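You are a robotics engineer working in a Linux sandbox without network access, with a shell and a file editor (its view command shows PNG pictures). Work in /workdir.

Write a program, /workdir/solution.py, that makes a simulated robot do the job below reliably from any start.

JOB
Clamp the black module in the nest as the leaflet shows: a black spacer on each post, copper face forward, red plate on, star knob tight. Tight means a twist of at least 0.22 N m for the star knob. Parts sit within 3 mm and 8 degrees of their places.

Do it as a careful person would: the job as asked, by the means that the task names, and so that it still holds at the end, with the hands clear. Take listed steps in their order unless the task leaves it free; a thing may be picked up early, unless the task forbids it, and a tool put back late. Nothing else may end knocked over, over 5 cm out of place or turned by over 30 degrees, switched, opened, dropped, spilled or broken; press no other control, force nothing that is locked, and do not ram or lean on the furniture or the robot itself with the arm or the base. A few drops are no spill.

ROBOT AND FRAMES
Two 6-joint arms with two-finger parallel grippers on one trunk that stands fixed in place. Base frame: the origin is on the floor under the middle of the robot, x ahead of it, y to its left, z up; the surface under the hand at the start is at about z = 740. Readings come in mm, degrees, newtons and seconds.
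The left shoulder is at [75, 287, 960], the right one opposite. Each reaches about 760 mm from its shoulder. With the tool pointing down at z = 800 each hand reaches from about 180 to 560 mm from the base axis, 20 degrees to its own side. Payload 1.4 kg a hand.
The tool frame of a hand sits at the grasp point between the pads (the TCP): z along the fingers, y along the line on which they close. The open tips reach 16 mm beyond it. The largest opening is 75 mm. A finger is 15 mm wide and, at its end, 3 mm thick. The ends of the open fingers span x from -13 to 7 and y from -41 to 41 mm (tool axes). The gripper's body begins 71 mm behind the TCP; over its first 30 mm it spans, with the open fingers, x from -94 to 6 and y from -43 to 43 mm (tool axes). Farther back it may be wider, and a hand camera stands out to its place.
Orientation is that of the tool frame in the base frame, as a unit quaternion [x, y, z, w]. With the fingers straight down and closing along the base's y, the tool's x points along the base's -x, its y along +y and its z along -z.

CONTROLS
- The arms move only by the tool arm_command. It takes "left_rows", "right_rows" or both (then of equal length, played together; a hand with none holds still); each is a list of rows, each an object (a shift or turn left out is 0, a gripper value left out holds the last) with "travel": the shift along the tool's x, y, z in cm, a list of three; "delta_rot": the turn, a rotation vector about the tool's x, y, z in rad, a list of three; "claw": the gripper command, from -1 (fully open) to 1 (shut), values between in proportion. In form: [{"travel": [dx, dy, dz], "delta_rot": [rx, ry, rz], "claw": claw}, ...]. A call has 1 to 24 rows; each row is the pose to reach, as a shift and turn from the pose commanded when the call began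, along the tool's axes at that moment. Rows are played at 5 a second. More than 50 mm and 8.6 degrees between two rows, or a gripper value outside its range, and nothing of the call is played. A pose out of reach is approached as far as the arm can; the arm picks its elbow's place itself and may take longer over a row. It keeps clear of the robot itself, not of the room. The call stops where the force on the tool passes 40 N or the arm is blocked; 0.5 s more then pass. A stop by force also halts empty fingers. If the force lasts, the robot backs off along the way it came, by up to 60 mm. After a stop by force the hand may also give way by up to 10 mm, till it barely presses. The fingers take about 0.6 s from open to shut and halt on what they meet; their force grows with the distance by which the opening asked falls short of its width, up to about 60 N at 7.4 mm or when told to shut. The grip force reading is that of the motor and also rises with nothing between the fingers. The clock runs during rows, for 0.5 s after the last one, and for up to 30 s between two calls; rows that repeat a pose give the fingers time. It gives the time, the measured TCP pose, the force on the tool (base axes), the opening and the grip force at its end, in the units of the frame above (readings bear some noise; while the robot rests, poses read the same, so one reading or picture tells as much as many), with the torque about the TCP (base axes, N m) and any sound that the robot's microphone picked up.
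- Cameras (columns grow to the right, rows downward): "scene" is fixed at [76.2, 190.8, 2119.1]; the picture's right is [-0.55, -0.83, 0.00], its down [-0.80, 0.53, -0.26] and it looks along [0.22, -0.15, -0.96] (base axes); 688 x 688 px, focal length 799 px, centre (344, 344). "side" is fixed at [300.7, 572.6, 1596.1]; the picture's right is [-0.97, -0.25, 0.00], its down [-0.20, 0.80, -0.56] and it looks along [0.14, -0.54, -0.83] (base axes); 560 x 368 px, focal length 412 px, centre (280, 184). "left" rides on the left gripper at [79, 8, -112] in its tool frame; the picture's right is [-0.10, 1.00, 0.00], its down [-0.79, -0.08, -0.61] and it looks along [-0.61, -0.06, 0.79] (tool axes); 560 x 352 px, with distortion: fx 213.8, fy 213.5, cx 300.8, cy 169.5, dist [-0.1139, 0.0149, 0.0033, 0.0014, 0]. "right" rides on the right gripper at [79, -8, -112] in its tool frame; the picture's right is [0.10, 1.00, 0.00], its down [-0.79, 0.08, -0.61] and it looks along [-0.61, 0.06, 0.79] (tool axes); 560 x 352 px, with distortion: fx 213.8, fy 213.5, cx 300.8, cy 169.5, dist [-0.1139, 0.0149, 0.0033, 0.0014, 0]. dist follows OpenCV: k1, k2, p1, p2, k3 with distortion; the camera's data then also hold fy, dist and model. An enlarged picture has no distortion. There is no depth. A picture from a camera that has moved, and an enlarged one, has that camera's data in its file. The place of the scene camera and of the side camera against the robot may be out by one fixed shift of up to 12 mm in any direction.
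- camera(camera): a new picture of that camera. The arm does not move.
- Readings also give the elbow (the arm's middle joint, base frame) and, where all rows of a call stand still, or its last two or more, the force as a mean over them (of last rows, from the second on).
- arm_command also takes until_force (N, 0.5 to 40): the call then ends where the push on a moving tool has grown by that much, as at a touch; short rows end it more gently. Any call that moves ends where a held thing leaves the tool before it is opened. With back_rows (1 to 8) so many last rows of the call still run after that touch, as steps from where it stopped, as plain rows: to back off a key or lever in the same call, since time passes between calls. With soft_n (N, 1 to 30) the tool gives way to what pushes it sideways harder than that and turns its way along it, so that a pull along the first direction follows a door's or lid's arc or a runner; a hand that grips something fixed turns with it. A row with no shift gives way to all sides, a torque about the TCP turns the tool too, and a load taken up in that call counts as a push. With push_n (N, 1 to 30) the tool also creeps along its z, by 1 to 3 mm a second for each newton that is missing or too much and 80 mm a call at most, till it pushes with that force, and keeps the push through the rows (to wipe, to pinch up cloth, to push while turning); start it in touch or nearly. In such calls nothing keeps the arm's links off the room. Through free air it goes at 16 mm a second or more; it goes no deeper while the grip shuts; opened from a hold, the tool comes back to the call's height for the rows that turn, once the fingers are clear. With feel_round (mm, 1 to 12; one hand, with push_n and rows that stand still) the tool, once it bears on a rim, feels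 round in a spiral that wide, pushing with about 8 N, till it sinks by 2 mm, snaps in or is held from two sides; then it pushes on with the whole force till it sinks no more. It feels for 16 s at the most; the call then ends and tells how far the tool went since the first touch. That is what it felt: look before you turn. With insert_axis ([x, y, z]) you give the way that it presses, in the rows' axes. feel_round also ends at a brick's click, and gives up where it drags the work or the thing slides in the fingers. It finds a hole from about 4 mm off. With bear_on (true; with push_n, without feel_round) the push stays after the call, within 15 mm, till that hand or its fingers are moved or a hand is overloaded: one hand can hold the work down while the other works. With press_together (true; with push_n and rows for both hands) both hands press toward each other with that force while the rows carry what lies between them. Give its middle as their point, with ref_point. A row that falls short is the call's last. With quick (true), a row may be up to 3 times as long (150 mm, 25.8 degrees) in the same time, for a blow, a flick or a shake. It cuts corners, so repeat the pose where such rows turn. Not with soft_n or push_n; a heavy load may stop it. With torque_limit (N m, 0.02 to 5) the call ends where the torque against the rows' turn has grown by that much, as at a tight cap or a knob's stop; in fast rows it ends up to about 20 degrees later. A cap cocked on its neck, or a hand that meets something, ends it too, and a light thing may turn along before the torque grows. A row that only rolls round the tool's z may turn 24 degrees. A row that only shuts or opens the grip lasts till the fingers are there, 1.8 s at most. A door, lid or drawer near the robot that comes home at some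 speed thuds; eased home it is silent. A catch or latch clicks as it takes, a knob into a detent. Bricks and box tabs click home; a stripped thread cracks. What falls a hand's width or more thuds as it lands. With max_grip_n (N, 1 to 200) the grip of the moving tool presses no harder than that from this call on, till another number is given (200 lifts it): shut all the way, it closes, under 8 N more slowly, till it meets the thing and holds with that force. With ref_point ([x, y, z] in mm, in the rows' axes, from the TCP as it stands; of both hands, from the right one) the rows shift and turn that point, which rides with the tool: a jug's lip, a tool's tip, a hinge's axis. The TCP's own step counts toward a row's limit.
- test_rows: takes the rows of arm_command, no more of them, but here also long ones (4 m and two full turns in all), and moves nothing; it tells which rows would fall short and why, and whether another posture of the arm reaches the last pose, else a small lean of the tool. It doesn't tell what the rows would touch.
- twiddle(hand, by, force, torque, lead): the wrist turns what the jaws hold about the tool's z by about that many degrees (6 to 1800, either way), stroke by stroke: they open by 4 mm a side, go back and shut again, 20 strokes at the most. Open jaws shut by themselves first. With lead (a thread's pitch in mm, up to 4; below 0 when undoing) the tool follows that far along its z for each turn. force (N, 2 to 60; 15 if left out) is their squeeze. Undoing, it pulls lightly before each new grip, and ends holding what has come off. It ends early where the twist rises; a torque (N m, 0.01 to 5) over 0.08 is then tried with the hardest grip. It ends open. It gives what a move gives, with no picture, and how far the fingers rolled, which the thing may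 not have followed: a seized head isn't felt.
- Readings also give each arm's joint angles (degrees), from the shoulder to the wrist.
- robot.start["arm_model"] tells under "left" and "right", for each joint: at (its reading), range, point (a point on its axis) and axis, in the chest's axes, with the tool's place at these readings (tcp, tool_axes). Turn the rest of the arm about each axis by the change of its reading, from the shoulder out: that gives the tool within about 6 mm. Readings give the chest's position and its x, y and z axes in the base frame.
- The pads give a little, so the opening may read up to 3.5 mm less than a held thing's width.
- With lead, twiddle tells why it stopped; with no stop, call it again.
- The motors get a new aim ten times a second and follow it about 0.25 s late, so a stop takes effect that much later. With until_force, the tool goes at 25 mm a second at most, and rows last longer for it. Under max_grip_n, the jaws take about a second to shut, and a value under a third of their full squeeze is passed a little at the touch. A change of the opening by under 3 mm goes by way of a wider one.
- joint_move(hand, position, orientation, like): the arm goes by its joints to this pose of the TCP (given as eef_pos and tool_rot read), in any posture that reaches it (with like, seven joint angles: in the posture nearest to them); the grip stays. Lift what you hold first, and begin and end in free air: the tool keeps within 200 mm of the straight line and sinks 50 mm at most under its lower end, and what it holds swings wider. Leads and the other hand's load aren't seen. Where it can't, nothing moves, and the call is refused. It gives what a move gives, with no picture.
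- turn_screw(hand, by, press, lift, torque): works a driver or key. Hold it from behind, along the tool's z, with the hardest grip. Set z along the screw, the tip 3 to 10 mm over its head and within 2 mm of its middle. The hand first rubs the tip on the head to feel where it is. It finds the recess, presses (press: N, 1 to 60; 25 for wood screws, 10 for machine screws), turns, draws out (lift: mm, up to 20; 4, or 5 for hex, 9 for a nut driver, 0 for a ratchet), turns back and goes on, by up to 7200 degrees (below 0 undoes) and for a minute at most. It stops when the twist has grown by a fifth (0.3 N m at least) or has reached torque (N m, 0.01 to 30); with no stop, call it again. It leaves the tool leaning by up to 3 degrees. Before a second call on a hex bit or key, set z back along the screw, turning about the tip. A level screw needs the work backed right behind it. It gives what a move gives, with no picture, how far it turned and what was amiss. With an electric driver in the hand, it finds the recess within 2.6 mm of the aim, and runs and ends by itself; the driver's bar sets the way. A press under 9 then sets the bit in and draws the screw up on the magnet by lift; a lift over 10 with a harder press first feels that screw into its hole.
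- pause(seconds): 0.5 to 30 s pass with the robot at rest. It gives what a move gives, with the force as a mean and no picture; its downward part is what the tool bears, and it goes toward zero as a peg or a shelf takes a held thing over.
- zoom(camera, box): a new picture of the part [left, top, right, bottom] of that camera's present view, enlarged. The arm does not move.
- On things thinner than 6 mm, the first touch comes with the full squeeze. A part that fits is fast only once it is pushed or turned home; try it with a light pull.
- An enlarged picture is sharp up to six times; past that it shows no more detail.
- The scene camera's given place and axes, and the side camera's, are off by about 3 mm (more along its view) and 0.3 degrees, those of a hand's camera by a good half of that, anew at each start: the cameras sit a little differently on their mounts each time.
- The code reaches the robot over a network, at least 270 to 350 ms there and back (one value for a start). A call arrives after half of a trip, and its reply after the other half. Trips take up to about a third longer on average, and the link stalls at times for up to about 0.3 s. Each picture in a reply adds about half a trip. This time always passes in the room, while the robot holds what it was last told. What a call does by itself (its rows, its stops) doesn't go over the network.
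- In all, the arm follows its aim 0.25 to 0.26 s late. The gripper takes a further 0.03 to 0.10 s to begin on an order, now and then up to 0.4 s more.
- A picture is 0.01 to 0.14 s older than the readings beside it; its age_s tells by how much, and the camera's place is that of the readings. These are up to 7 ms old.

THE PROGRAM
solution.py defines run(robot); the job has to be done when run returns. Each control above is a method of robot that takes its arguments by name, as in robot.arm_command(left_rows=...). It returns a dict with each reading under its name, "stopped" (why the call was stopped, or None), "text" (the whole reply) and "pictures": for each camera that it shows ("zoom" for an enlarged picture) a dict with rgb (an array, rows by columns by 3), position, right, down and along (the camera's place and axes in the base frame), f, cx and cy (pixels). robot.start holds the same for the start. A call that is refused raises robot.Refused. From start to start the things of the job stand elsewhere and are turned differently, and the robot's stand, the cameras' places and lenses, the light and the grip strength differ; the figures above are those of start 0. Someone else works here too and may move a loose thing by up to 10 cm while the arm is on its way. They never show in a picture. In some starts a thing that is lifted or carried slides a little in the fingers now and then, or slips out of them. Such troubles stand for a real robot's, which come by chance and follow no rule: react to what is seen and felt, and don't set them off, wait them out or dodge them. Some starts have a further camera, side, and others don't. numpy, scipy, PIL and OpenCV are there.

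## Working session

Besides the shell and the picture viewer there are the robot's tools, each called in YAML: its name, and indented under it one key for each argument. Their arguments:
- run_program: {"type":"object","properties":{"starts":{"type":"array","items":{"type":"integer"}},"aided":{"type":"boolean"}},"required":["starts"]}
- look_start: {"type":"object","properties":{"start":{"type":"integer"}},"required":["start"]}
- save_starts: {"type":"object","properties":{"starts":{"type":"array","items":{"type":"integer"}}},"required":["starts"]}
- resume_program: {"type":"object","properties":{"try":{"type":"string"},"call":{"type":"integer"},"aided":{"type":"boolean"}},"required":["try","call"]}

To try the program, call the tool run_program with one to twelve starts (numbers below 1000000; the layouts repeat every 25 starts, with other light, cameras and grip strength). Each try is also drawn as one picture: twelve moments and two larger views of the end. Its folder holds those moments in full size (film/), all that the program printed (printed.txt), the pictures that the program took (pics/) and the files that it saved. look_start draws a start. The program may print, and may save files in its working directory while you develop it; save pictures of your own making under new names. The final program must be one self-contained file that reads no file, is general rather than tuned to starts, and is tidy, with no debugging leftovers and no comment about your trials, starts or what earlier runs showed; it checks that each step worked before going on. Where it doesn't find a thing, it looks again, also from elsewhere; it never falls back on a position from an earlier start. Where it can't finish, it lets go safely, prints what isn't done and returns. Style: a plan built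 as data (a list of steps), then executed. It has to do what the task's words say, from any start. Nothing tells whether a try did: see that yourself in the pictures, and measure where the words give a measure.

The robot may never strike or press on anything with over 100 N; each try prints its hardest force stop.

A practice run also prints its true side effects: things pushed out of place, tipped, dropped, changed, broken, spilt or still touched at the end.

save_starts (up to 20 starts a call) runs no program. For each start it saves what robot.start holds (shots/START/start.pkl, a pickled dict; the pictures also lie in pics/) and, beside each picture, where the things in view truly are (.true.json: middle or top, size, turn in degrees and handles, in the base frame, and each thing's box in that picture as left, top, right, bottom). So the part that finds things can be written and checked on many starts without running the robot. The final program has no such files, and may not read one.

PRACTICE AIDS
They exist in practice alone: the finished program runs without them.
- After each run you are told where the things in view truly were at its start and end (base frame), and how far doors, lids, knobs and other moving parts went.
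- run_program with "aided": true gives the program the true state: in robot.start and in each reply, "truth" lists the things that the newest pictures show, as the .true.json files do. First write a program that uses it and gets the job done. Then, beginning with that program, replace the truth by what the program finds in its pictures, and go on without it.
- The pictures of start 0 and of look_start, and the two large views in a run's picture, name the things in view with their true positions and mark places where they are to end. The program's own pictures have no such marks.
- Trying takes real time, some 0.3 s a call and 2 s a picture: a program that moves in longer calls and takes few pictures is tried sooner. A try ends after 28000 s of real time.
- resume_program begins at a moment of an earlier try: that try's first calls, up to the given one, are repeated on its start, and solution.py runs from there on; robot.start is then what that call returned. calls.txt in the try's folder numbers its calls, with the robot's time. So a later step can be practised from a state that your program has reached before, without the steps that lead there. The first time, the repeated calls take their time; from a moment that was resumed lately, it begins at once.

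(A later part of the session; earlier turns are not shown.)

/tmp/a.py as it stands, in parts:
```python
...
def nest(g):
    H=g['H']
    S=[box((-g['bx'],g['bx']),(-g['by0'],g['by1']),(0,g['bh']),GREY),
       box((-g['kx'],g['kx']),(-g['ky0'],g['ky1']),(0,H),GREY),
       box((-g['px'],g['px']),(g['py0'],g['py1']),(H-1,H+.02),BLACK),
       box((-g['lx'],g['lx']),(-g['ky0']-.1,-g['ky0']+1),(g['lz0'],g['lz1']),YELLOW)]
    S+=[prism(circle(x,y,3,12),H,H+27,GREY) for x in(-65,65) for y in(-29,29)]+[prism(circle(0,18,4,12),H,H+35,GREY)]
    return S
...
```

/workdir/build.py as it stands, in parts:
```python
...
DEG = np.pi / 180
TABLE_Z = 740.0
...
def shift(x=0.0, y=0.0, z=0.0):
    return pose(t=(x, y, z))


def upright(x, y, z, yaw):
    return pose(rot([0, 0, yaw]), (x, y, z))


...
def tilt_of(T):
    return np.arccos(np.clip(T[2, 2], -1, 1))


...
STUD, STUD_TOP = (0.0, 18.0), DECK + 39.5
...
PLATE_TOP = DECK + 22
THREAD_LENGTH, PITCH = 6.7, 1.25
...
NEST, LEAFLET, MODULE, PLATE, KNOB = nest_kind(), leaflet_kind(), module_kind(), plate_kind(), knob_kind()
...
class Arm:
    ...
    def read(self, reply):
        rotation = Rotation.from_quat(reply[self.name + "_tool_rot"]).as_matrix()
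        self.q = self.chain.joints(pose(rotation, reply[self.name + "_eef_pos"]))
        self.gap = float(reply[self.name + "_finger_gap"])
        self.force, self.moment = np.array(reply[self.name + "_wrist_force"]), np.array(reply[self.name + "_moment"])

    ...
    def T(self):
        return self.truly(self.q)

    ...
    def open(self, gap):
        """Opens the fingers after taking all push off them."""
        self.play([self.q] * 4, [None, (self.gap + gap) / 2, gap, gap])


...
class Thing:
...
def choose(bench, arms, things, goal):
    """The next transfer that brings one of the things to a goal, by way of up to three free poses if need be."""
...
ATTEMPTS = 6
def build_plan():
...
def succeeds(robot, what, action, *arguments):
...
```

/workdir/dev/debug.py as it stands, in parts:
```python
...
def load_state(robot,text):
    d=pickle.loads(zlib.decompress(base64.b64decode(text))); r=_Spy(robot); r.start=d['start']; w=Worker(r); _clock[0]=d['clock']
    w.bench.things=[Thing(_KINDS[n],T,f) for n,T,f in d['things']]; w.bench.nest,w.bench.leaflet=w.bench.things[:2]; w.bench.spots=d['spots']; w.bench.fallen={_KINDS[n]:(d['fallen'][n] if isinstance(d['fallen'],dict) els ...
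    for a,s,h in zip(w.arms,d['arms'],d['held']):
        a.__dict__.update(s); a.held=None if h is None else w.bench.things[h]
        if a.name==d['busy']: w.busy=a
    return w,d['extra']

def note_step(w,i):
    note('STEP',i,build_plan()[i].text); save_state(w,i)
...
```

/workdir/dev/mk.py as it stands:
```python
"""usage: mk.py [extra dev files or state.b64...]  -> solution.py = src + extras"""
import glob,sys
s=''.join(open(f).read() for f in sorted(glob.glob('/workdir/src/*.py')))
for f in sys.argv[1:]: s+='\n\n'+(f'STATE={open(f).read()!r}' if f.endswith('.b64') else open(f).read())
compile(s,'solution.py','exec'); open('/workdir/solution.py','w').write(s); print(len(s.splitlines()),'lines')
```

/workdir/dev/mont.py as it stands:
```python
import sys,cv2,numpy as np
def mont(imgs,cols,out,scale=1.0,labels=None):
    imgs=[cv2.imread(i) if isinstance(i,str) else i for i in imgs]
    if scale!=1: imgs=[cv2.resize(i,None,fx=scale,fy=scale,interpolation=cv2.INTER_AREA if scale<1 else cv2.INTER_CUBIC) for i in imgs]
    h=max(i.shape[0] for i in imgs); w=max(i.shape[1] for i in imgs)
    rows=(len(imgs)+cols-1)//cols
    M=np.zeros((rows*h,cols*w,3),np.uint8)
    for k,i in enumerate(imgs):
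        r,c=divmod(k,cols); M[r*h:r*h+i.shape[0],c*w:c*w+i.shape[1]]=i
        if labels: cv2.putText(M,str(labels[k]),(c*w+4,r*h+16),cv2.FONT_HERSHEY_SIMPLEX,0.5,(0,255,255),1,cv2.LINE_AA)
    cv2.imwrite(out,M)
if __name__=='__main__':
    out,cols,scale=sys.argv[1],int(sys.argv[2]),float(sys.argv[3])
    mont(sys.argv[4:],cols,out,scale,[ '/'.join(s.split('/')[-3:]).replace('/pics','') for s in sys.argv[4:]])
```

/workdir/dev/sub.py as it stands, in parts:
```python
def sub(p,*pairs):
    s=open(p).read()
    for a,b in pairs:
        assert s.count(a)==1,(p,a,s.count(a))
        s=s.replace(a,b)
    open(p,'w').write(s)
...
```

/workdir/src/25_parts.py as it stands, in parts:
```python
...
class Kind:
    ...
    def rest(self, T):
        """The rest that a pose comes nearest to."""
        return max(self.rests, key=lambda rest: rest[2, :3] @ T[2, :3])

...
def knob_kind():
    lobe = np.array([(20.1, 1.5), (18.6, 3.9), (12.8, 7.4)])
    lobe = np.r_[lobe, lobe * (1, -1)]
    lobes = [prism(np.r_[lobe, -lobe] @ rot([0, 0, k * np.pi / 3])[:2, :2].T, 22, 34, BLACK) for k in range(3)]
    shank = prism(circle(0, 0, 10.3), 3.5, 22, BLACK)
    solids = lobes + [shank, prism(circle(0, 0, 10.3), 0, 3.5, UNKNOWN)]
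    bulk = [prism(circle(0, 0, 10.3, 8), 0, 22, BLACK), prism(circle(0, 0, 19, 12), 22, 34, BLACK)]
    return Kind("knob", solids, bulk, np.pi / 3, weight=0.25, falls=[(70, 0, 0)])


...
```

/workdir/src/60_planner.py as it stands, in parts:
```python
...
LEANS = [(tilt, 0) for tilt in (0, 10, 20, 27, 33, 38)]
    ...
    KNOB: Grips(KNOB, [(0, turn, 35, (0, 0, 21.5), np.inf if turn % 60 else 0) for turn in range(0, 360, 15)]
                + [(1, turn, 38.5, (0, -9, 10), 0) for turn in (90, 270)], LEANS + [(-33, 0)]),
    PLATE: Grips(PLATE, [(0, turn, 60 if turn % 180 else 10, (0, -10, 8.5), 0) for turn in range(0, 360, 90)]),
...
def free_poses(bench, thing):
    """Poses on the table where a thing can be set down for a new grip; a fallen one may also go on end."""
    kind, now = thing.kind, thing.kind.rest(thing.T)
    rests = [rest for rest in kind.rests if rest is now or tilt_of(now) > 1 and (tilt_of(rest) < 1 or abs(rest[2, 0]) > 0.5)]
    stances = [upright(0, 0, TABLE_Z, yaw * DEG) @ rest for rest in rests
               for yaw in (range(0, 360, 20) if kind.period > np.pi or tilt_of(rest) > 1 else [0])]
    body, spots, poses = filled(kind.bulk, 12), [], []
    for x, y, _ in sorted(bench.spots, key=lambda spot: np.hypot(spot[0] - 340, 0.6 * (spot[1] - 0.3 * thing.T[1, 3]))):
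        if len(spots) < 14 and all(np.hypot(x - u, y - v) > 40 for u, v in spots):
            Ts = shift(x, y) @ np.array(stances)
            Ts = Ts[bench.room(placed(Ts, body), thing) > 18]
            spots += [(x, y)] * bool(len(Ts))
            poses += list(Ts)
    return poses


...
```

View /workdir/runs/027_start104/film.png

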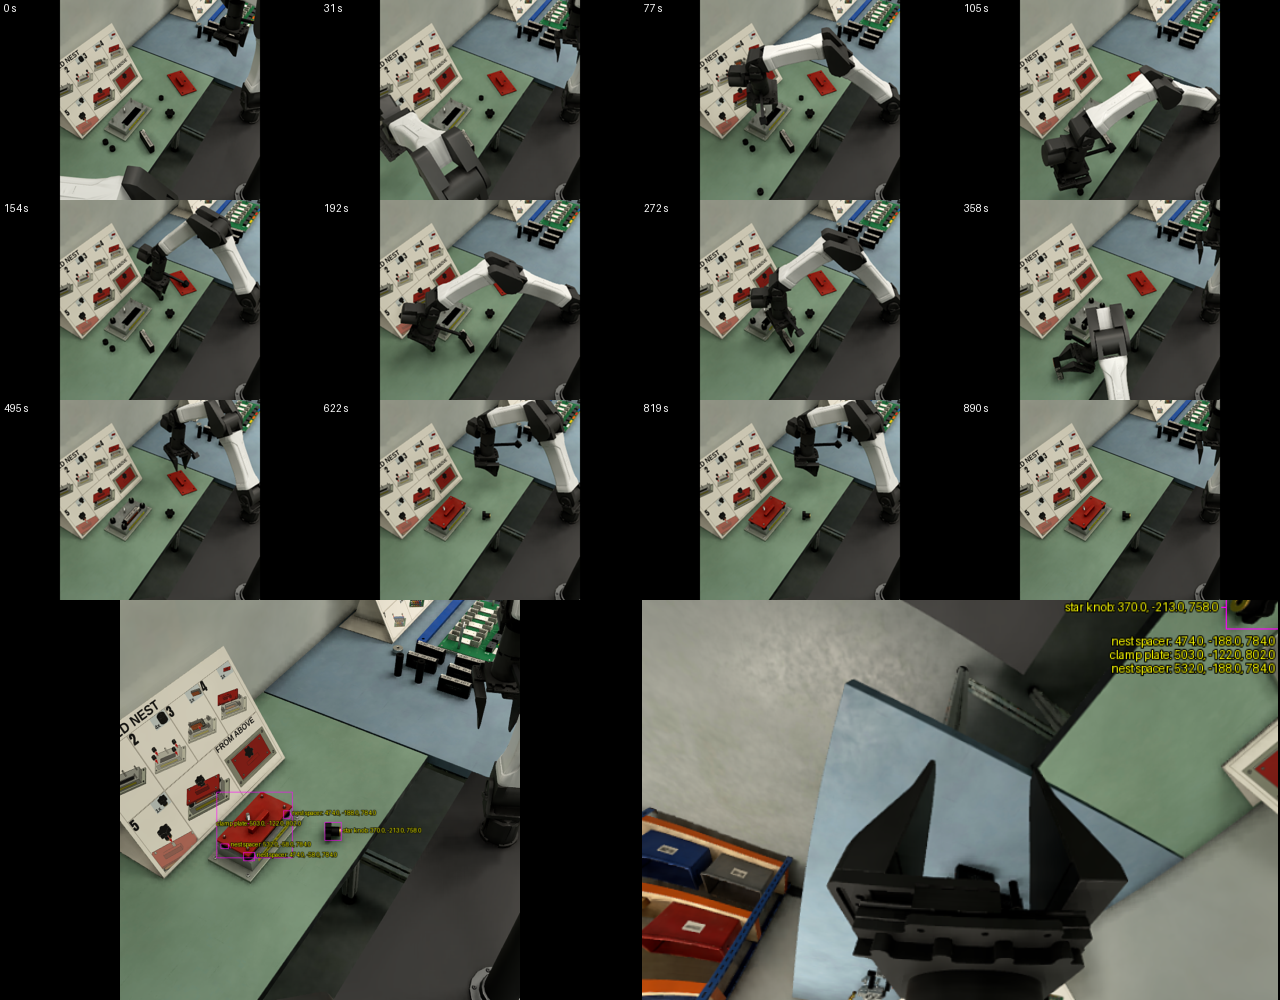

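View /workdir/runs/027_start89/film.png

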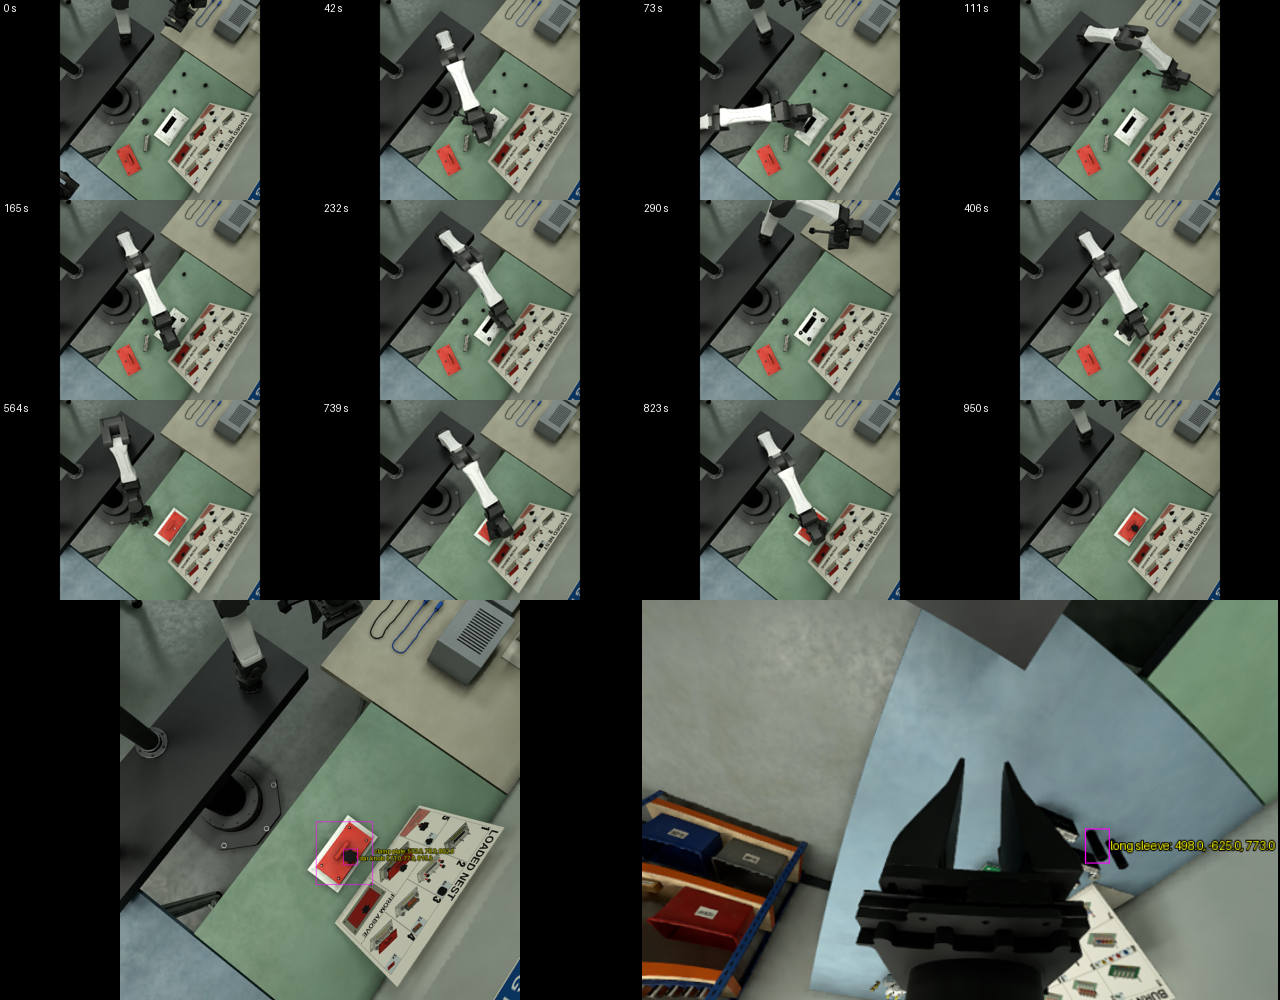

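```bash
cd /workdir && cat dev/pic.py dev/resurvey.py; grep -n "STEP\|TROUBLE\|STATE" runs/027_start104/log.txt | tail -30; ls runs/027_start104/pics | tail -30; ls runs/027_start104/*.b64
```

```text
import sys; sys.path.insert(0,'/workdir/dev')
import glob
from mont import mont
def pic(run,clock):
    L=[l.split() for l in open(f'/workdir/runs/{run}/calls.txt') if l[0].isdigit()]
    after=sum(1 for l in L if l[3]=='zoom' and int(l[0])>clock)
    return sorted(glob.glob(f'/workdir/runs/{run}/pics/*_zoom.png'))[-1-after]
if __name__=='__main__':
    items=[a.split(':') for a in sys.argv[3:]]
    mont([pic(r,int(c)) for r,cs in items for c in cs.split(',')],int(sys.argv[1]),'/tmp/m.png',float(sys.argv[2]),[r[-2:]+' '+c for r,cs in items for c in cs.split(',')])
"""usage: resurvey.py run state clock : replays one survey (the zoom at that clock and the ones after it)"""
exec(open('/workdir/dev/lib.py').read())
import base64,zlib
from pic import pic
os.makedirs('/tmp/rs',exist_ok=True); os.chdir('/tmp/rs'); exec(open('/workdir/dev/debug.py').read()); Fit=_Fit
class R: Refused=Exception; start=None
def replay(run,st,clock,verbose=True):
    w,_=load_state(R,open(f'/workdir/runs/{run}/state{st}.b64').read())
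    L={int(l.split()[0]):l for l in open(f'/workdir/runs/{run}/calls.txt') if l[0].isdigit()}
    while L[clock].split()[3]!='zoom': clock+=1
    p0=np.array(load(pic(run,clock))['position']); G=View(load(pic(run,clock))).given; arm=None if p0[2]>1400 else min(w.arms,key=lambda a:norm(between(a.chain.tool(a.chain.joints(G@inv(a.given_mount)))@a.given_mount,G))+1e3*(a.chain.slack(a.chain.joints(G@inv(a.given_mount)))<0)+(a is not w.busy)*.5); cam=arm.name if arm else 'scene'
    def view(c):
        v=View(load(pic(run,c)))
        if arm: arm.q=arm.chain.joints(v.given@inv(arm.given_mount)); v.T=arm.T@arm.mount
        return v
    whole=view(clock); zooms=[]
    while L.get(clock+1+len(zooms),'0 0 0 0').split()[3]=='zoom': zooms.append(view(clock+1+len(zooms)))
    def closer(points):
        ok=[z for z in zooms if z.inside(z.project(points),-3).mean()>.97]
        return max(ok,key=lambda z:z.f) if ok else whole
    ims=[]; b=w.bench; loc=b.locate
    def locate(view,kind,guess,*a,**k):
        t0=time.time(); fit,ag=loc(view,kind,guess,*a,**k)
        if verbose: print('  ',kind.name,guess[:2,3].round(),'->',fit.T[:3,3].round(),fit.T[2,:3].round(1),f'share {fit.share:.2f} n {fit.count} agrees {ag:.2f} {time.time()-t0:.1f}s')
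        if fit.count: ims.append(cv2.resize(draw(view,[fit],k=1),None,fx=420/view.size[0],fy=420/view.size[0],interpolation=cv2.INTER_AREA))
        return fit,ag
    b.locate=locate
    before=list(b.things); t0=time.time()
    b.survey(whole,closer,[(fingers(60,UNKNOWN,6.0),arm.T)] if arm else ())
    print(run,cam,clock,len(zooms),f'{time.time()-t0:.0f}s',[(t.kind.name,t.T[:3,3].round().tolist(),t.T[2,:3].round(2).tolist()) for t in b.things if t not in before],'missing',[k.name for k in b.missing()])
    if ims: mont(ims[:16],4,'/tmp/m.png')
if __name__=='__main__':
    for c in sys.argv[3:]: replay(sys.argv[1],int(sys.argv[2]),int(c))
93:[119] STEP 4 put a spacer on post 4
94:[119] STATE 4
116:[144] STEP 5 put the module in its pocket, copper face forward
117:[144] STATE 5
128:[159] TROUBLE put the module in its pocket, copper face forward let go on purpose
129:[160] STEP 5 put the module in its pocket, copper face forward
130:[160] STATE 5
176:[226] STEP 6 put the red plate on
177:[226] STATE 6
188:[239] TROUBLE put the red plate on let go on purpose
189:[240] STEP 6 put the red plate on
190:[240] STATE 6
213:[270] STEP 7 set the star knob on the stud
214:[270] STATE 7
224:[284] TROUBLE set the star knob on the stud let go on purpose
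225:[285] STEP 7 set the star knob on the stud
226:[285] STATE 7
227:[312] TROUBLE set the star knob on the stud no knob is to be seen
228:[313] STEP 7 set the star knob on the stud
229:[313] STATE 7
230:[337] TROUBLE set the star knob on the stud no knob is to be seen
231:[338] STEP 7 set the star knob on the stud
232:[338] STATE 7
233:[364] TROUBLE set the star knob on the stud no knob is to be seen
234:[365] STEP 7 set the star knob on the stud
235:[365] STATE 7
236:[392] TROUBLE set the star knob on the stud no knob is to be seen
237:[393] STEP 7 set the star knob on the stud
238:[393] STATE 7
239:[417] TROUBLE set the star knob on the stud no knob is to be seen
441_zoom.json
441_zoom.png
444_zoom.json
444_zoom.png
445_zoom.json
445_zoom.png
446_zoom.json
446_zoom.png
448_zoom.json
448_zoom.png
449_zoom.json
449_zoom.png
450_zoom.json
450_zoom.png
453_zoom.json
453_zoom.png
454_zoom.json
454_zoom.png
456_zoom.json
456_zoom.png
457_zoom.json
457_zoom.png
463_zoom.json
463_zoom.png
464_zoom.json
464_zoom.png
465_zoom.json
465_zoom.png
467_zoom.json
467_zoom.png
runs/027_start104/state0.b64
runs/027_start104/state119.b64
runs/027_start104/state144.b64
runs/027_start104/state160.b64
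runs/027_start104/state226.b64
runs/027_start104/state240.b64
runs/027_start104/state270.b64
runs/027_start104/state285.b64
runs/027_start104/state313.b64
runs/027_start104/state338.b64
runs/027_start104/state365.b64
runs/027_start104/state393.b64
runs/027_start104/state40.b64
runs/027_start104/state68.b64
runs/027_start104/state92.b64
```

```bash
cd /workdir && export OMP_NUM_THREADS=1; sed -n 286,312p runs/027_start104/calls.txt | cut -c1-100; timeout 300 python3 dev/resurvey.py 027_start104 285 286
```

```text
286 563.9 s arm_command
287 564.2 s zoom
288 565.2 s zoom
289 566.7 s zoom
290 573.2 s arm_command
291 575.0 s arm_command
292 575.4 s zoom
293 576.1 s zoom
294 577.9 s zoom
295 584.7 s arm_command
296 585.1 s zoom
297 586.0 s zoom
298 587.7 s zoom
299 594.0 s arm_command
300 594.3 s zoom
301 595.2 s zoom
302 596.7 s zoom
303 603.6 s arm_command
304 606.5 s arm_command
305 612.3 s arm_command
306 613.6 s arm_command
307 613.9 s zoom
308 614.7 s zoom
309 621.9 s arm_command
310 624.5 s arm_command
311 624.9 s zoom
312 625.8 s zoom
   knob [ 378. -218.] -> [ 373. -233.  740.] [-0. -0.  1.] share 0.29 n 17 agrees 0.81 0.3s
   knob [ 393. -222.] -> [ 401. -215.  751.] [0.  0.9 0.3] share 0.42 n 26 agrees 0.84 0.5s
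   knob [389. 176.] -> [357. 134. 740.] [0. 0. 1.] share 0.16 n 10 agrees 0.75 0.2s
   knob [399. 188.] -> [331. 148. 751.] [-0.   0.9  0.3] share 0.12 n 7 agrees 0.87 0.5s
027_start104 right 287 2 2s [] missing ['knob']
```

```bash
cd /workdir && cp /tmp/m.png /tmp/m1.png; python3 dev/pic.py 3 1 027_start104:287,288,289,293,294,297
```

```text
(no output)
```

View /tmp/m.png

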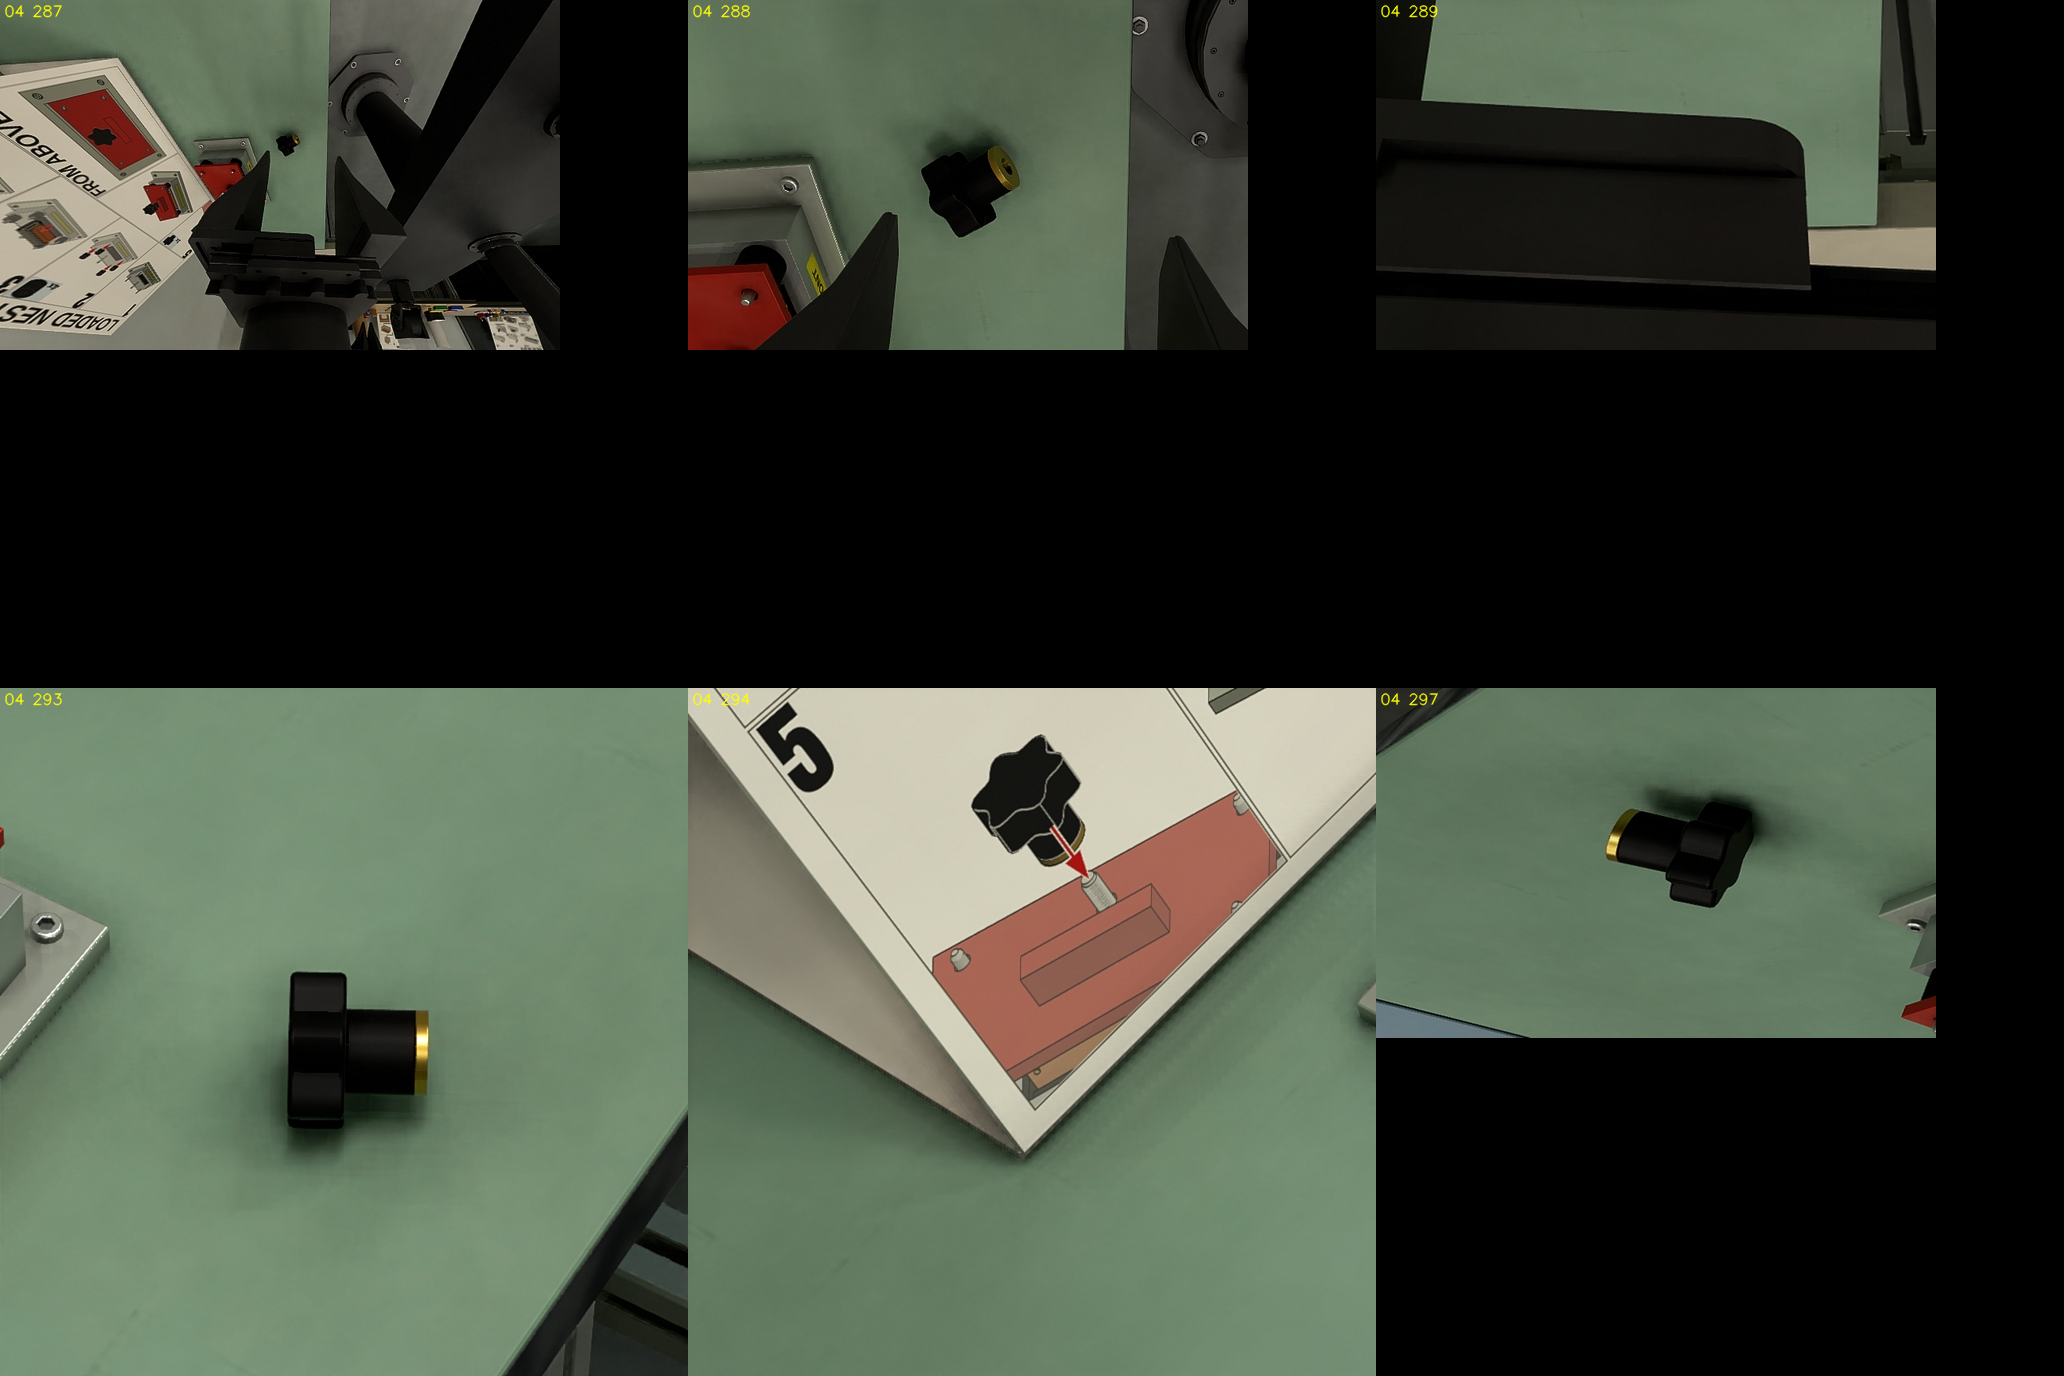

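View /tmp/m1.png

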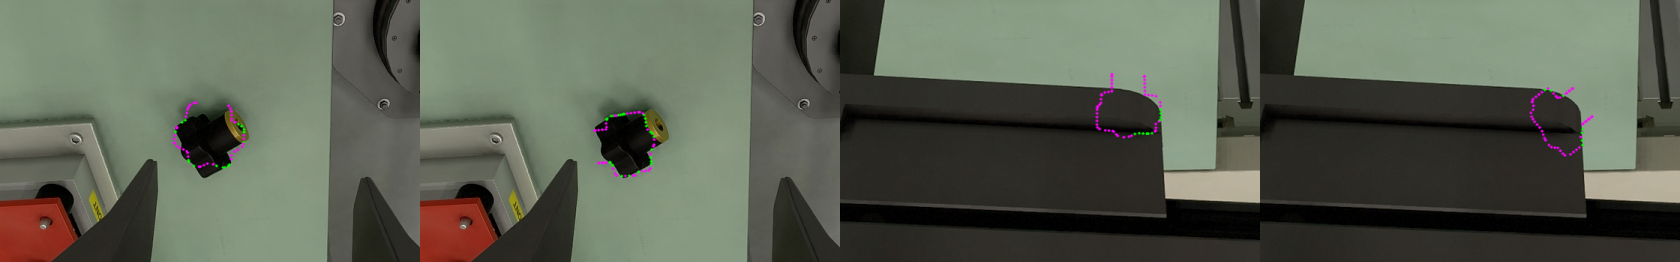

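```bash
cd /workdir && export OMP_NUM_THREADS=1; cp -r src /tmp/src_027; cat dev/sub.py; cat dev/p8.py; python3 - <<'E'
exec(open('dev/sub.py').read())
import re
def rep(f,a,b):
    s=open(f).read(); assert s.count(a)==1,(f,a,s.count(a)); open(f,'w').write(s.replace(a,b))
rep('src/25_parts.py','falls=[(70, 0, 0)])','falls=[(70, 0, 0), (90, 0, 0)])')
rep('src/60_planner.py','[(1, turn, 38.5, (0, -9, 10), 0) for turn in (90, 270)], LEANS','[(rest, turn, 38.5, (0, y, 10), 0) for rest, y in ((1, -9), (2, -11)) for turn in (90, 270)],\n                LEANS')
rep('src/60_planner.py','(tilt_of(rest) < 1 or abs(rest[2, 0]) > 0.5)','(rest[2, 2] > 0.2 or abs(rest[2, 0]) > 0.5)')
E
timeout 300 python3 dev/resurvey.py 027_start104 285 286 292 296 300
```

```text
def sub(p,*pairs):
    s=open(p).read()
    for a,b in pairs:
        assert s.count(a)==1,(p,a,s.count(a))
        s=s.replace(a,b)
    open(p,'w').write(s)
def block(p,start,end,new):
    s=open(p).read(); assert s.count(start)==1,(start,s.count(start))
    a=s.index(start); b=s.index(end,a) if end else len(s)
    open(p,'w').write(s[:a]+new+s[b:])
# practice probe: let go of the module and of the plate once each, somewhere on the way; tip the knob over
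_travel=Worker.travel; _dropped=[]
def _t(self,a,goal,gap=None):
    if a.held is not None and a.held.kind in DROP and a.held.kind not in _dropped:
        _dropped.append(a.held.kind)
        rng=np.random.default_rng(int(abs(self.robot.start['left_eef_pos'][0]*10))+len(_dropped)+int(1000*self.robot.start['pictures']['scene']['f']))
        way=route(self.bench,a,goal,a.gap); frac=rng.uniform(0,1.0)*(a.held.kind is not KNOB); k=min(int(frac*len(way)),len(way))
        if k: a.play(a.leading(way[:k]))
        M=a.T@a.grip; lean=rng.uniform(-12,12) if a.held.kind is MODULE else rng.uniform(-5,5)
        if a.held.kind is KNOB: a.line(shift(z=-62)@a.T@nudge([0,0,0,0,(25 if a.T[2,0]>-.3 else -25)*DEG,0]))
        else: a.line(M@nudge([0,0,0,lean*DEG,0,0])@inv(a.grip))
        h=a.held; a.held=None
        a.play([a.command]*4,a.gap+25)
        if h.kind is KNOB: a.line(shift(z=50)@a.T)
        a.play([a.command]*4,0); a.held=h; note('DROPPED',frac,lean,(inv(self.bench.nest.T)@M)[:3,3])
        raise Trouble('let go on purpose')
    return _travel(self,a,goal,gap)
Worker.travel=_t
DROP=(MODULE,PLATE,KNOB)
   knob [ 378. -218.] -> [ 373. -233.  740.] [-0. -0.  1.] share 0.29 n 17 agrees 0.81 0.2s
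   knob [ 393. -222.] -> [ 401. -215.  751.] [0.  0.9 0.3] share 0.42 n 26 agrees 0.84 0.5s
   knob [ 394. -222.] -> [ 355. -234.  759.] [-0.  1. -0.] share 0.93 n 53 agrees 0.98 0.4s
027_start104 right 287 2 2s [('knob', [355.0, -234.0, 759.0], [0.0, 1.0, 0.0])] missing []
   knob [ 378. -228.] -> [ 368. -214.  740.] [-0. -0.  1.] share 0.20 n 18 agrees 0.78 0.3s
   knob [ 391. -218.] -> [ 360. -241.  751.] [-0.   0.9  0.3] share 0.33 n 31 agrees 0.83 0.8s
   knob [ 391. -218.] -> [ 359. -235.  760.] [-0.  1. -0.] share 0.79 n 90 agrees 1.00 0.7s
027_start104 scene 292 2 2s [('knob', [359.0, -235.0, 759.0], [0.0, 1.0, 0.0])] missing []
   knob [ 378. -234.] -> [ 367. -193.  739.] [-0. -0.  1.] share 0.21 n 17 agrees 0.80 0.2s
   knob [ 393. -229.] -> [ 363. -228.  750.] [0.  0.9 0.3] share 0.27 n 23 agrees 0.85 0.5s
   knob [ 394. -228.] -> [ 353. -225.  760.] [-0.  1.  0.] share 0.88 n 84 agrees 0.98 0.6s
027_start104 left 296 2 2s [('knob', [353.0, -225.0, 759.0], [0.0, 1.0, 0.0])] missing []
   knob [ 370. -241.] -> [ 377. -215.  740.] [-0.  0.  1.] share 0.30 n 21 agrees 0.94 0.3s
   knob [ 385. -245.] -> [ 359. -239.  750.] [-0.   0.9  0.3] share 0.42 n 30 agrees 0.95 0.5s
   knob [ 386. -246.] -> [ 354. -231.  760.] [ 0.  1. -0.] share 0.75 n 49 agrees 0.99 0.5s
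027_start104 left 300 2 2s [('knob', [354.0, -231.0, 759.0], [0.0, 1.0, 0.0])] missing []
```

```bash
cd /workdir && export OMP_NUM_THREADS=1; cat > /tmp/t1.py <<'E'
exec(open('/workdir/dev/resurvey.py').read().split("if __name__")[0])
w,_=load_state(R,open('/workdir/runs/027_start104/state285.b64').read())
b=w.bench
goal=b.nest.T@shift(*STUD,PLATE_TOP+THREAD_LENGTH)
for yaw in (0,70,140,200,280):
  for at in ((370,-220),(400,150)):
    th=Thing(KNOB,upright(*at,TABLE_Z,yaw*DEG)@KNOB.rests[2]); b.things.append(th); out=[]
    for k in range(5):
        t0=time.time(); tr=choose(b,w.arms,[th],goal)
        if not np.isfinite(tr.cost): out.append('inf'); break
        a=th.T@tr.grip; c=tr.goal@tr.grip
        out.append(f'{tr.arm.name[0]} {tr.cost:.0f} tilt {np.arccos(-a[2,2])/DEG:.0f}->{np.arccos(-c[2,2])/DEG:.0f} knob {tilt_of(tr.goal)/DEG:.0f} {time.time()-t0:.0f}s')
        if tr.final: break
        th.T=tr.goal
    print(yaw,at,out); b.things.remove(th)
E
timeout 550 python3 /tmp/t1.py
```

```text
0 (370, -220) ['r 50 tilt 20->0 knob 70 6s', 'r 32 tilt 38->32 knob 0 3s', 'r 9 tilt 10->10 knob 0 0s']
0 (400, 150) ['r 53 tilt 27->7 knob 70 6s', 'r 33 tilt 38->32 knob 0 3s', 'r 10 tilt 10->10 knob 0 0s']
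70 (370, -220) ['r 52 tilt 0->20 knob 70 5s', 'l 36 tilt 33->37 knob 0 3s', 'r 9 tilt 10->10 knob 0 0s']
70 (400, 150) ['l 53 tilt 0->20 knob 70 5s', 'r 34 tilt 38->32 knob 0 3s', 'r 10 tilt 10->10 knob 0 0s']
140 (370, -220) ['r 52 tilt 0->20 knob 70 5s', 'l 36 tilt 33->37 knob 0 2s', 'r 9 tilt 10->10 knob 0 0s']
140 (400, 150) ['l 52 tilt 10->10 knob 70 5s', 'r 34 tilt 38->32 knob 0 3s', 'r 10 tilt 10->10 knob 0 0s']
200 (370, -220) ['r 50 tilt 20->0 knob 70 5s', 'r 32 tilt 38->32 knob 0 3s', 'r 9 tilt 10->10 knob 0 0s']
200 (400, 150) ['l 50 tilt 10->10 knob 70 5s', 'r 33 tilt 38->32 knob 0 2s', 'r 10 tilt 10->10 knob 0 0s']
280 (370, -220) ['r 48 tilt 20->0 knob 70 5s', 'r 32 tilt 38->32 knob 0 2s', 'r 9 tilt 10->10 knob 0 0s']
280 (400, 150) ['l 51 tilt 10->10 knob 70 5s', 'r 35 tilt 38->32 knob 0 3s', 'r 10 tilt 10->10 knob 0 0s']
```

```bash
cd /workdir && ls dev; grep -l STATE dev/*.py; for f in $(grep -l 'load_state(robot' dev/p*.py dev/res*.py 2>/dev/null| head -2); do echo == $f; cat $f; done; sed -n 282,287p runs/027_start104/calls.txt; head -3 runs/027_start104/calls.txt
```

```text
ba.py
base0.py
cam.py
debug.py
kin.py
lib.py
mk.py
mont.py
p1.py
p2.py
p3.py
p4.py
p5.py
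p6.py
p7.py
p8.py
p_survey.py
pic.py
refit_module.py
regress.py
resurvey.py
stat.py
sub.py
dev/debug.py
dev/mk.py
dev/p2.py
dev/p3.py
dev/p5.py
== dev/p2.py
def run(robot):
    w,goal=load_state(robot,STATE); arm=w.busy; nest=w.bench.nest.T; yaw0=yaw_of(inv(nest)@goal)
    def tool(yaw,h): return nest@upright(*STUD,DECK+22+h,yaw0+yaw*DEG)@inv(arm.grip)
    def err():
        T=inv(nest@shift(*STUD,DECK+22))@arm.T@arm.grip
        return np.r_[T[:3,3],wrap(yaw_of(T)-yaw0)/DEG,tilt_of(T)/DEG,arm.gap],arm.force,np.array2string(arm.moment,precision=2)
    def push(mm):
        q=arm.q; return arm.readings(shift(z=-mm)@arm.T)-q
    def look(h):
        v=arm.look(arm.held.cage(8,arm.T@arm.grip)); K=nest@upright(*STUD,DECK+22+h,yaw0-30*DEG)
        f=Fit([v],KNOB.solids,K,spread((1,1,3),(1.5,1.5,5)),w.in_the_way(arm,arm.held)); note('knob',between(nest@upright(*STUD,DECK+22,yaw0-30*DEG),f.T)/[1,1,1,DEG,DEG,DEG])
    w.travel(arm,tool(30,30)); w.sight_held(arm); nest=w.sight_nest(arm,nest,4)
    arm.reach(tool(30,22),1.2,3,step=8); nest=w.sight_nest(arm,nest,1.5); note(*err())
    arm.trim(arm.grip[:3,3],tool(30,22)); note(*err())
    for h in(15,11):
        arm.line(tool(30,h),3); note('down',h,*err())
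    h=err()[0][2]
    for k in range(10):
        if k:
            path=[arm.readings(tool(y,h)) for y in np.linspace(-30,30,10)[1:]]; arm.play(arm.leading(path)); note('back',*err())
            arm.play([arm.command]*3,[30,0,0]); note('shut',*err())
        deep=7 if k<6 else 0
        path=[arm.readings(tool(y,h-deep)) for y in np.linspace(30,-30,10)]; arm.play(arm.leading(path),torque_limit=0.4)
        note('turned',*err()); q=arm.q
        if k in(0,1,2,5):
            arm.line(tool(-30,err()[0][2]+6),3); note(' pulled',*err())
            arm.line(tool(-30,h-3),3); note(' again',*err())
        h=min(h,err()[0][2])
        arm.play([arm.q]*4,[0,0,48,48]); note('open',*err())
        if k in(0,1,5,9): look(h)
    save_state(w,(nest,yaw0,h))
== dev/p3.py
def run(robot):
    w,goal=load_state(robot,STATE); arm=w.busy; nest=w.bench.nest.T; yaw0=yaw_of(inv(nest)@goal)
    def tool(yaw,h): return nest@upright(*STUD,DECK+22+h,yaw0+yaw*DEG)@inv(arm.grip)
    def twist():
        axis=apply(nest,(*STUD,DECK+50)); return (arm.moment+np.cross(arm.T[:3,3]-axis,arm.force)/1000)[2]
    def err():
        T=inv(nest@shift(*STUD,DECK+22))@arm.T@arm.grip
        return np.r_[T[:3,3],wrap(yaw_of(T)-yaw0)/DEG,tilt_of(T)/DEG,arm.gap],arm.force,np.array2string(arm.moment,precision=2),float(twist())
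    def look(h,yaw):
        v=arm.look(arm.held.cage(8,arm.T@arm.grip)); K=nest@upright(*STUD,DECK+22+h,yaw0+yaw*DEG)
        f=Fit([v],KNOB.solids,K,spread((1,1,3),(1.5,1.5,5)),w.in_the_way(arm,arm.held)); b=between(nest@upright(*STUD,DECK+22,yaw0+yaw*DEG),f.T)/[1,1,1,DEG,DEG,DEG]; note('knob',b); return b
    def arc(a,b,h,n): return [arm.readings(tool(y,h)) for y in np.linspace(a,b,n+1)[1:]]
    w.travel(arm,tool(30,30)); w.sight_held(arm); nest=w.sight_nest(arm,nest,4)
    arm.reach(tool(30,22),1.2,3,step=8); nest=w.sight_nest(arm,nest,1.5); note(*err())
    arm.trim(arm.grip[:3,3],tool(30,22)); note(*err())
    arm.line(tool(30,11),3); note('down',*err())
    arm.play(arm.leading(arc(30,-30,5,9))); note('first',*err())
    h=6.7
    for k in range(44):
        arm.play([arm.q]*3,[0,48,48])
        if k%6==0: look(h,-30)
        path=arm.leading(arc(-30,30,h,8)); arm.play(path+path[-1:]*3,[48]*8+[30,0,0]); 
        h=max(h-1.25/6,0)
        if k<24:
            s=arm.play(arm.leading(arc(30,-30,h-(3 if k<3 else 0),8)),torque_limit=0.8); note(k,'turned',h,*err())
            if s: arm.play(arm.leading(arc(err()[0][3],-30,h,8)),torque_limit=0.8); note(k,'again',h,*err())
        else:
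            note(k,'shut',*err())
            for a in range(30,-30,-12):
                arm.play(arm.leading(arc(a,a-12,h,3)),torque_limit=0.8); note(k,'step',a-12,*err())
                if twist()>0.35 or err()[0][3]>a-12+5: break
            else: continue
            save_state(w,(nest,yaw0,h))
            a=err()[0][3]
            for j in range(1,6):
                arm.play(arm.leading(arc(a,a-2*j,h,1))*2); note('creep',a-2*j,*err())
                if twist()>0.6: break
            break
    arm.play([arm.q]*3,[0,48,48]); note('open',*err()); look(0,err()[0][3]); arm.held=None; w.rise(arm)
282 554.4 s arm_command
283 556.2 s arm_command
284 558.3 s arm_command
285 560.3 s arm_command
286 563.9 s arm_command
287 564.2 s zoom
1 3.8 s arm_command
2 4.8 s joint_move
3 8.6 s arm_command
```

```bash
cd /workdir && cat > dev/p9.py <<'E'
# practice probe: go on with the plan from a saved state
def run(robot):
    w,first=load_state(robot,STATE); plan=build_plan()[first:]
    for done,step in enumerate(plan):
        for _ in range(ATTEMPTS):
            note_step(w,done+first)
            if succeeds(robot,step.text,step.skill,w,*step.arguments): break
            for _ in range(3):
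                if succeeds(robot,"free the hand",w.recover): break
        else:
            print('Not done',step.text); return
    print('done')
E
python3 dev/mk.py dev/debug.py runs/027_start104/state285.b64 dev/p9.py
```

```text
1683 lines
```

resume_program:
  try: "027_start104"
  call: 285

```text
start 104: the program ran to its end; ended at 1107 s after 200 calls; force stops 0; side effects: none; picture: runs/028_start104/film.png
truly, at the start (base frame, mm): sample module middle [368.0, -59.0, 761.0], turned -29.0 degrees; clamp plate middle [418.0, -438.0, 750.0], turned 146.0 degrees; nest spacer middle [469.0, 32.0, 748.0], turned 170.0 degrees; nest spacer middle [337.0, 156.0, 748.0], turned -6.0 degrees; nest spacer middle [447.0, -297.0, 748.0], turned 179.0 degrees; nest spacer middle [512.0, 22.0, 748.0], turned 76.0 degrees; star knob middle [361.0, -227.0, 757.0], turned -92.0 degrees; electronic load middle [433.0, 620.0, 799.0], turned -90.0 degrees; long sleeve middle [448.0, -825.0, 773.0], turned -90.0 degrees
truly, at the end (base frame, mm): sample module middle [473.0, 109.0, 750.0], turned 134.0 degrees; clamp plate middle [575.0, -85.0, 775.0], turned -92.0 degrees; nest spacer middle [474.0, -58.0, 784.0], turned -177.0 degrees; nest spacer middle [532.0, -58.0, 784.0], turned -40.0 degrees; nest spacer middle [532.0, -188.0, 784.0], turned -167.0 degrees; nest spacer middle [474.0, -188.0, 784.0], turned 70.0 degrees; star knob middle [521.0, -123.0, 815.0], turned 61.0 degrees; nest leaflet middle [695.0, -153.0, 873.0], turned -92.0 degrees; electronic load middle [433.0, 620.0, 799.0], turned -90.0 degrees
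Trouble (check the plate and take the hands clear): the plate is not seen at its place
Trouble (check the plate and take the hands clear): the plate is not seen at its place
Trouble (check the plate and take the hands clear): the plate is not seen at its place
Trouble (check the plate and take the hands clear): the plate is not seen at its place
Trouble (check the plate and take the hands clear): the plate is not seen at its place
Trouble (check the plate and take the hands clear): the plate is not seen at its place
Not done check the plate and take the hands clear
```

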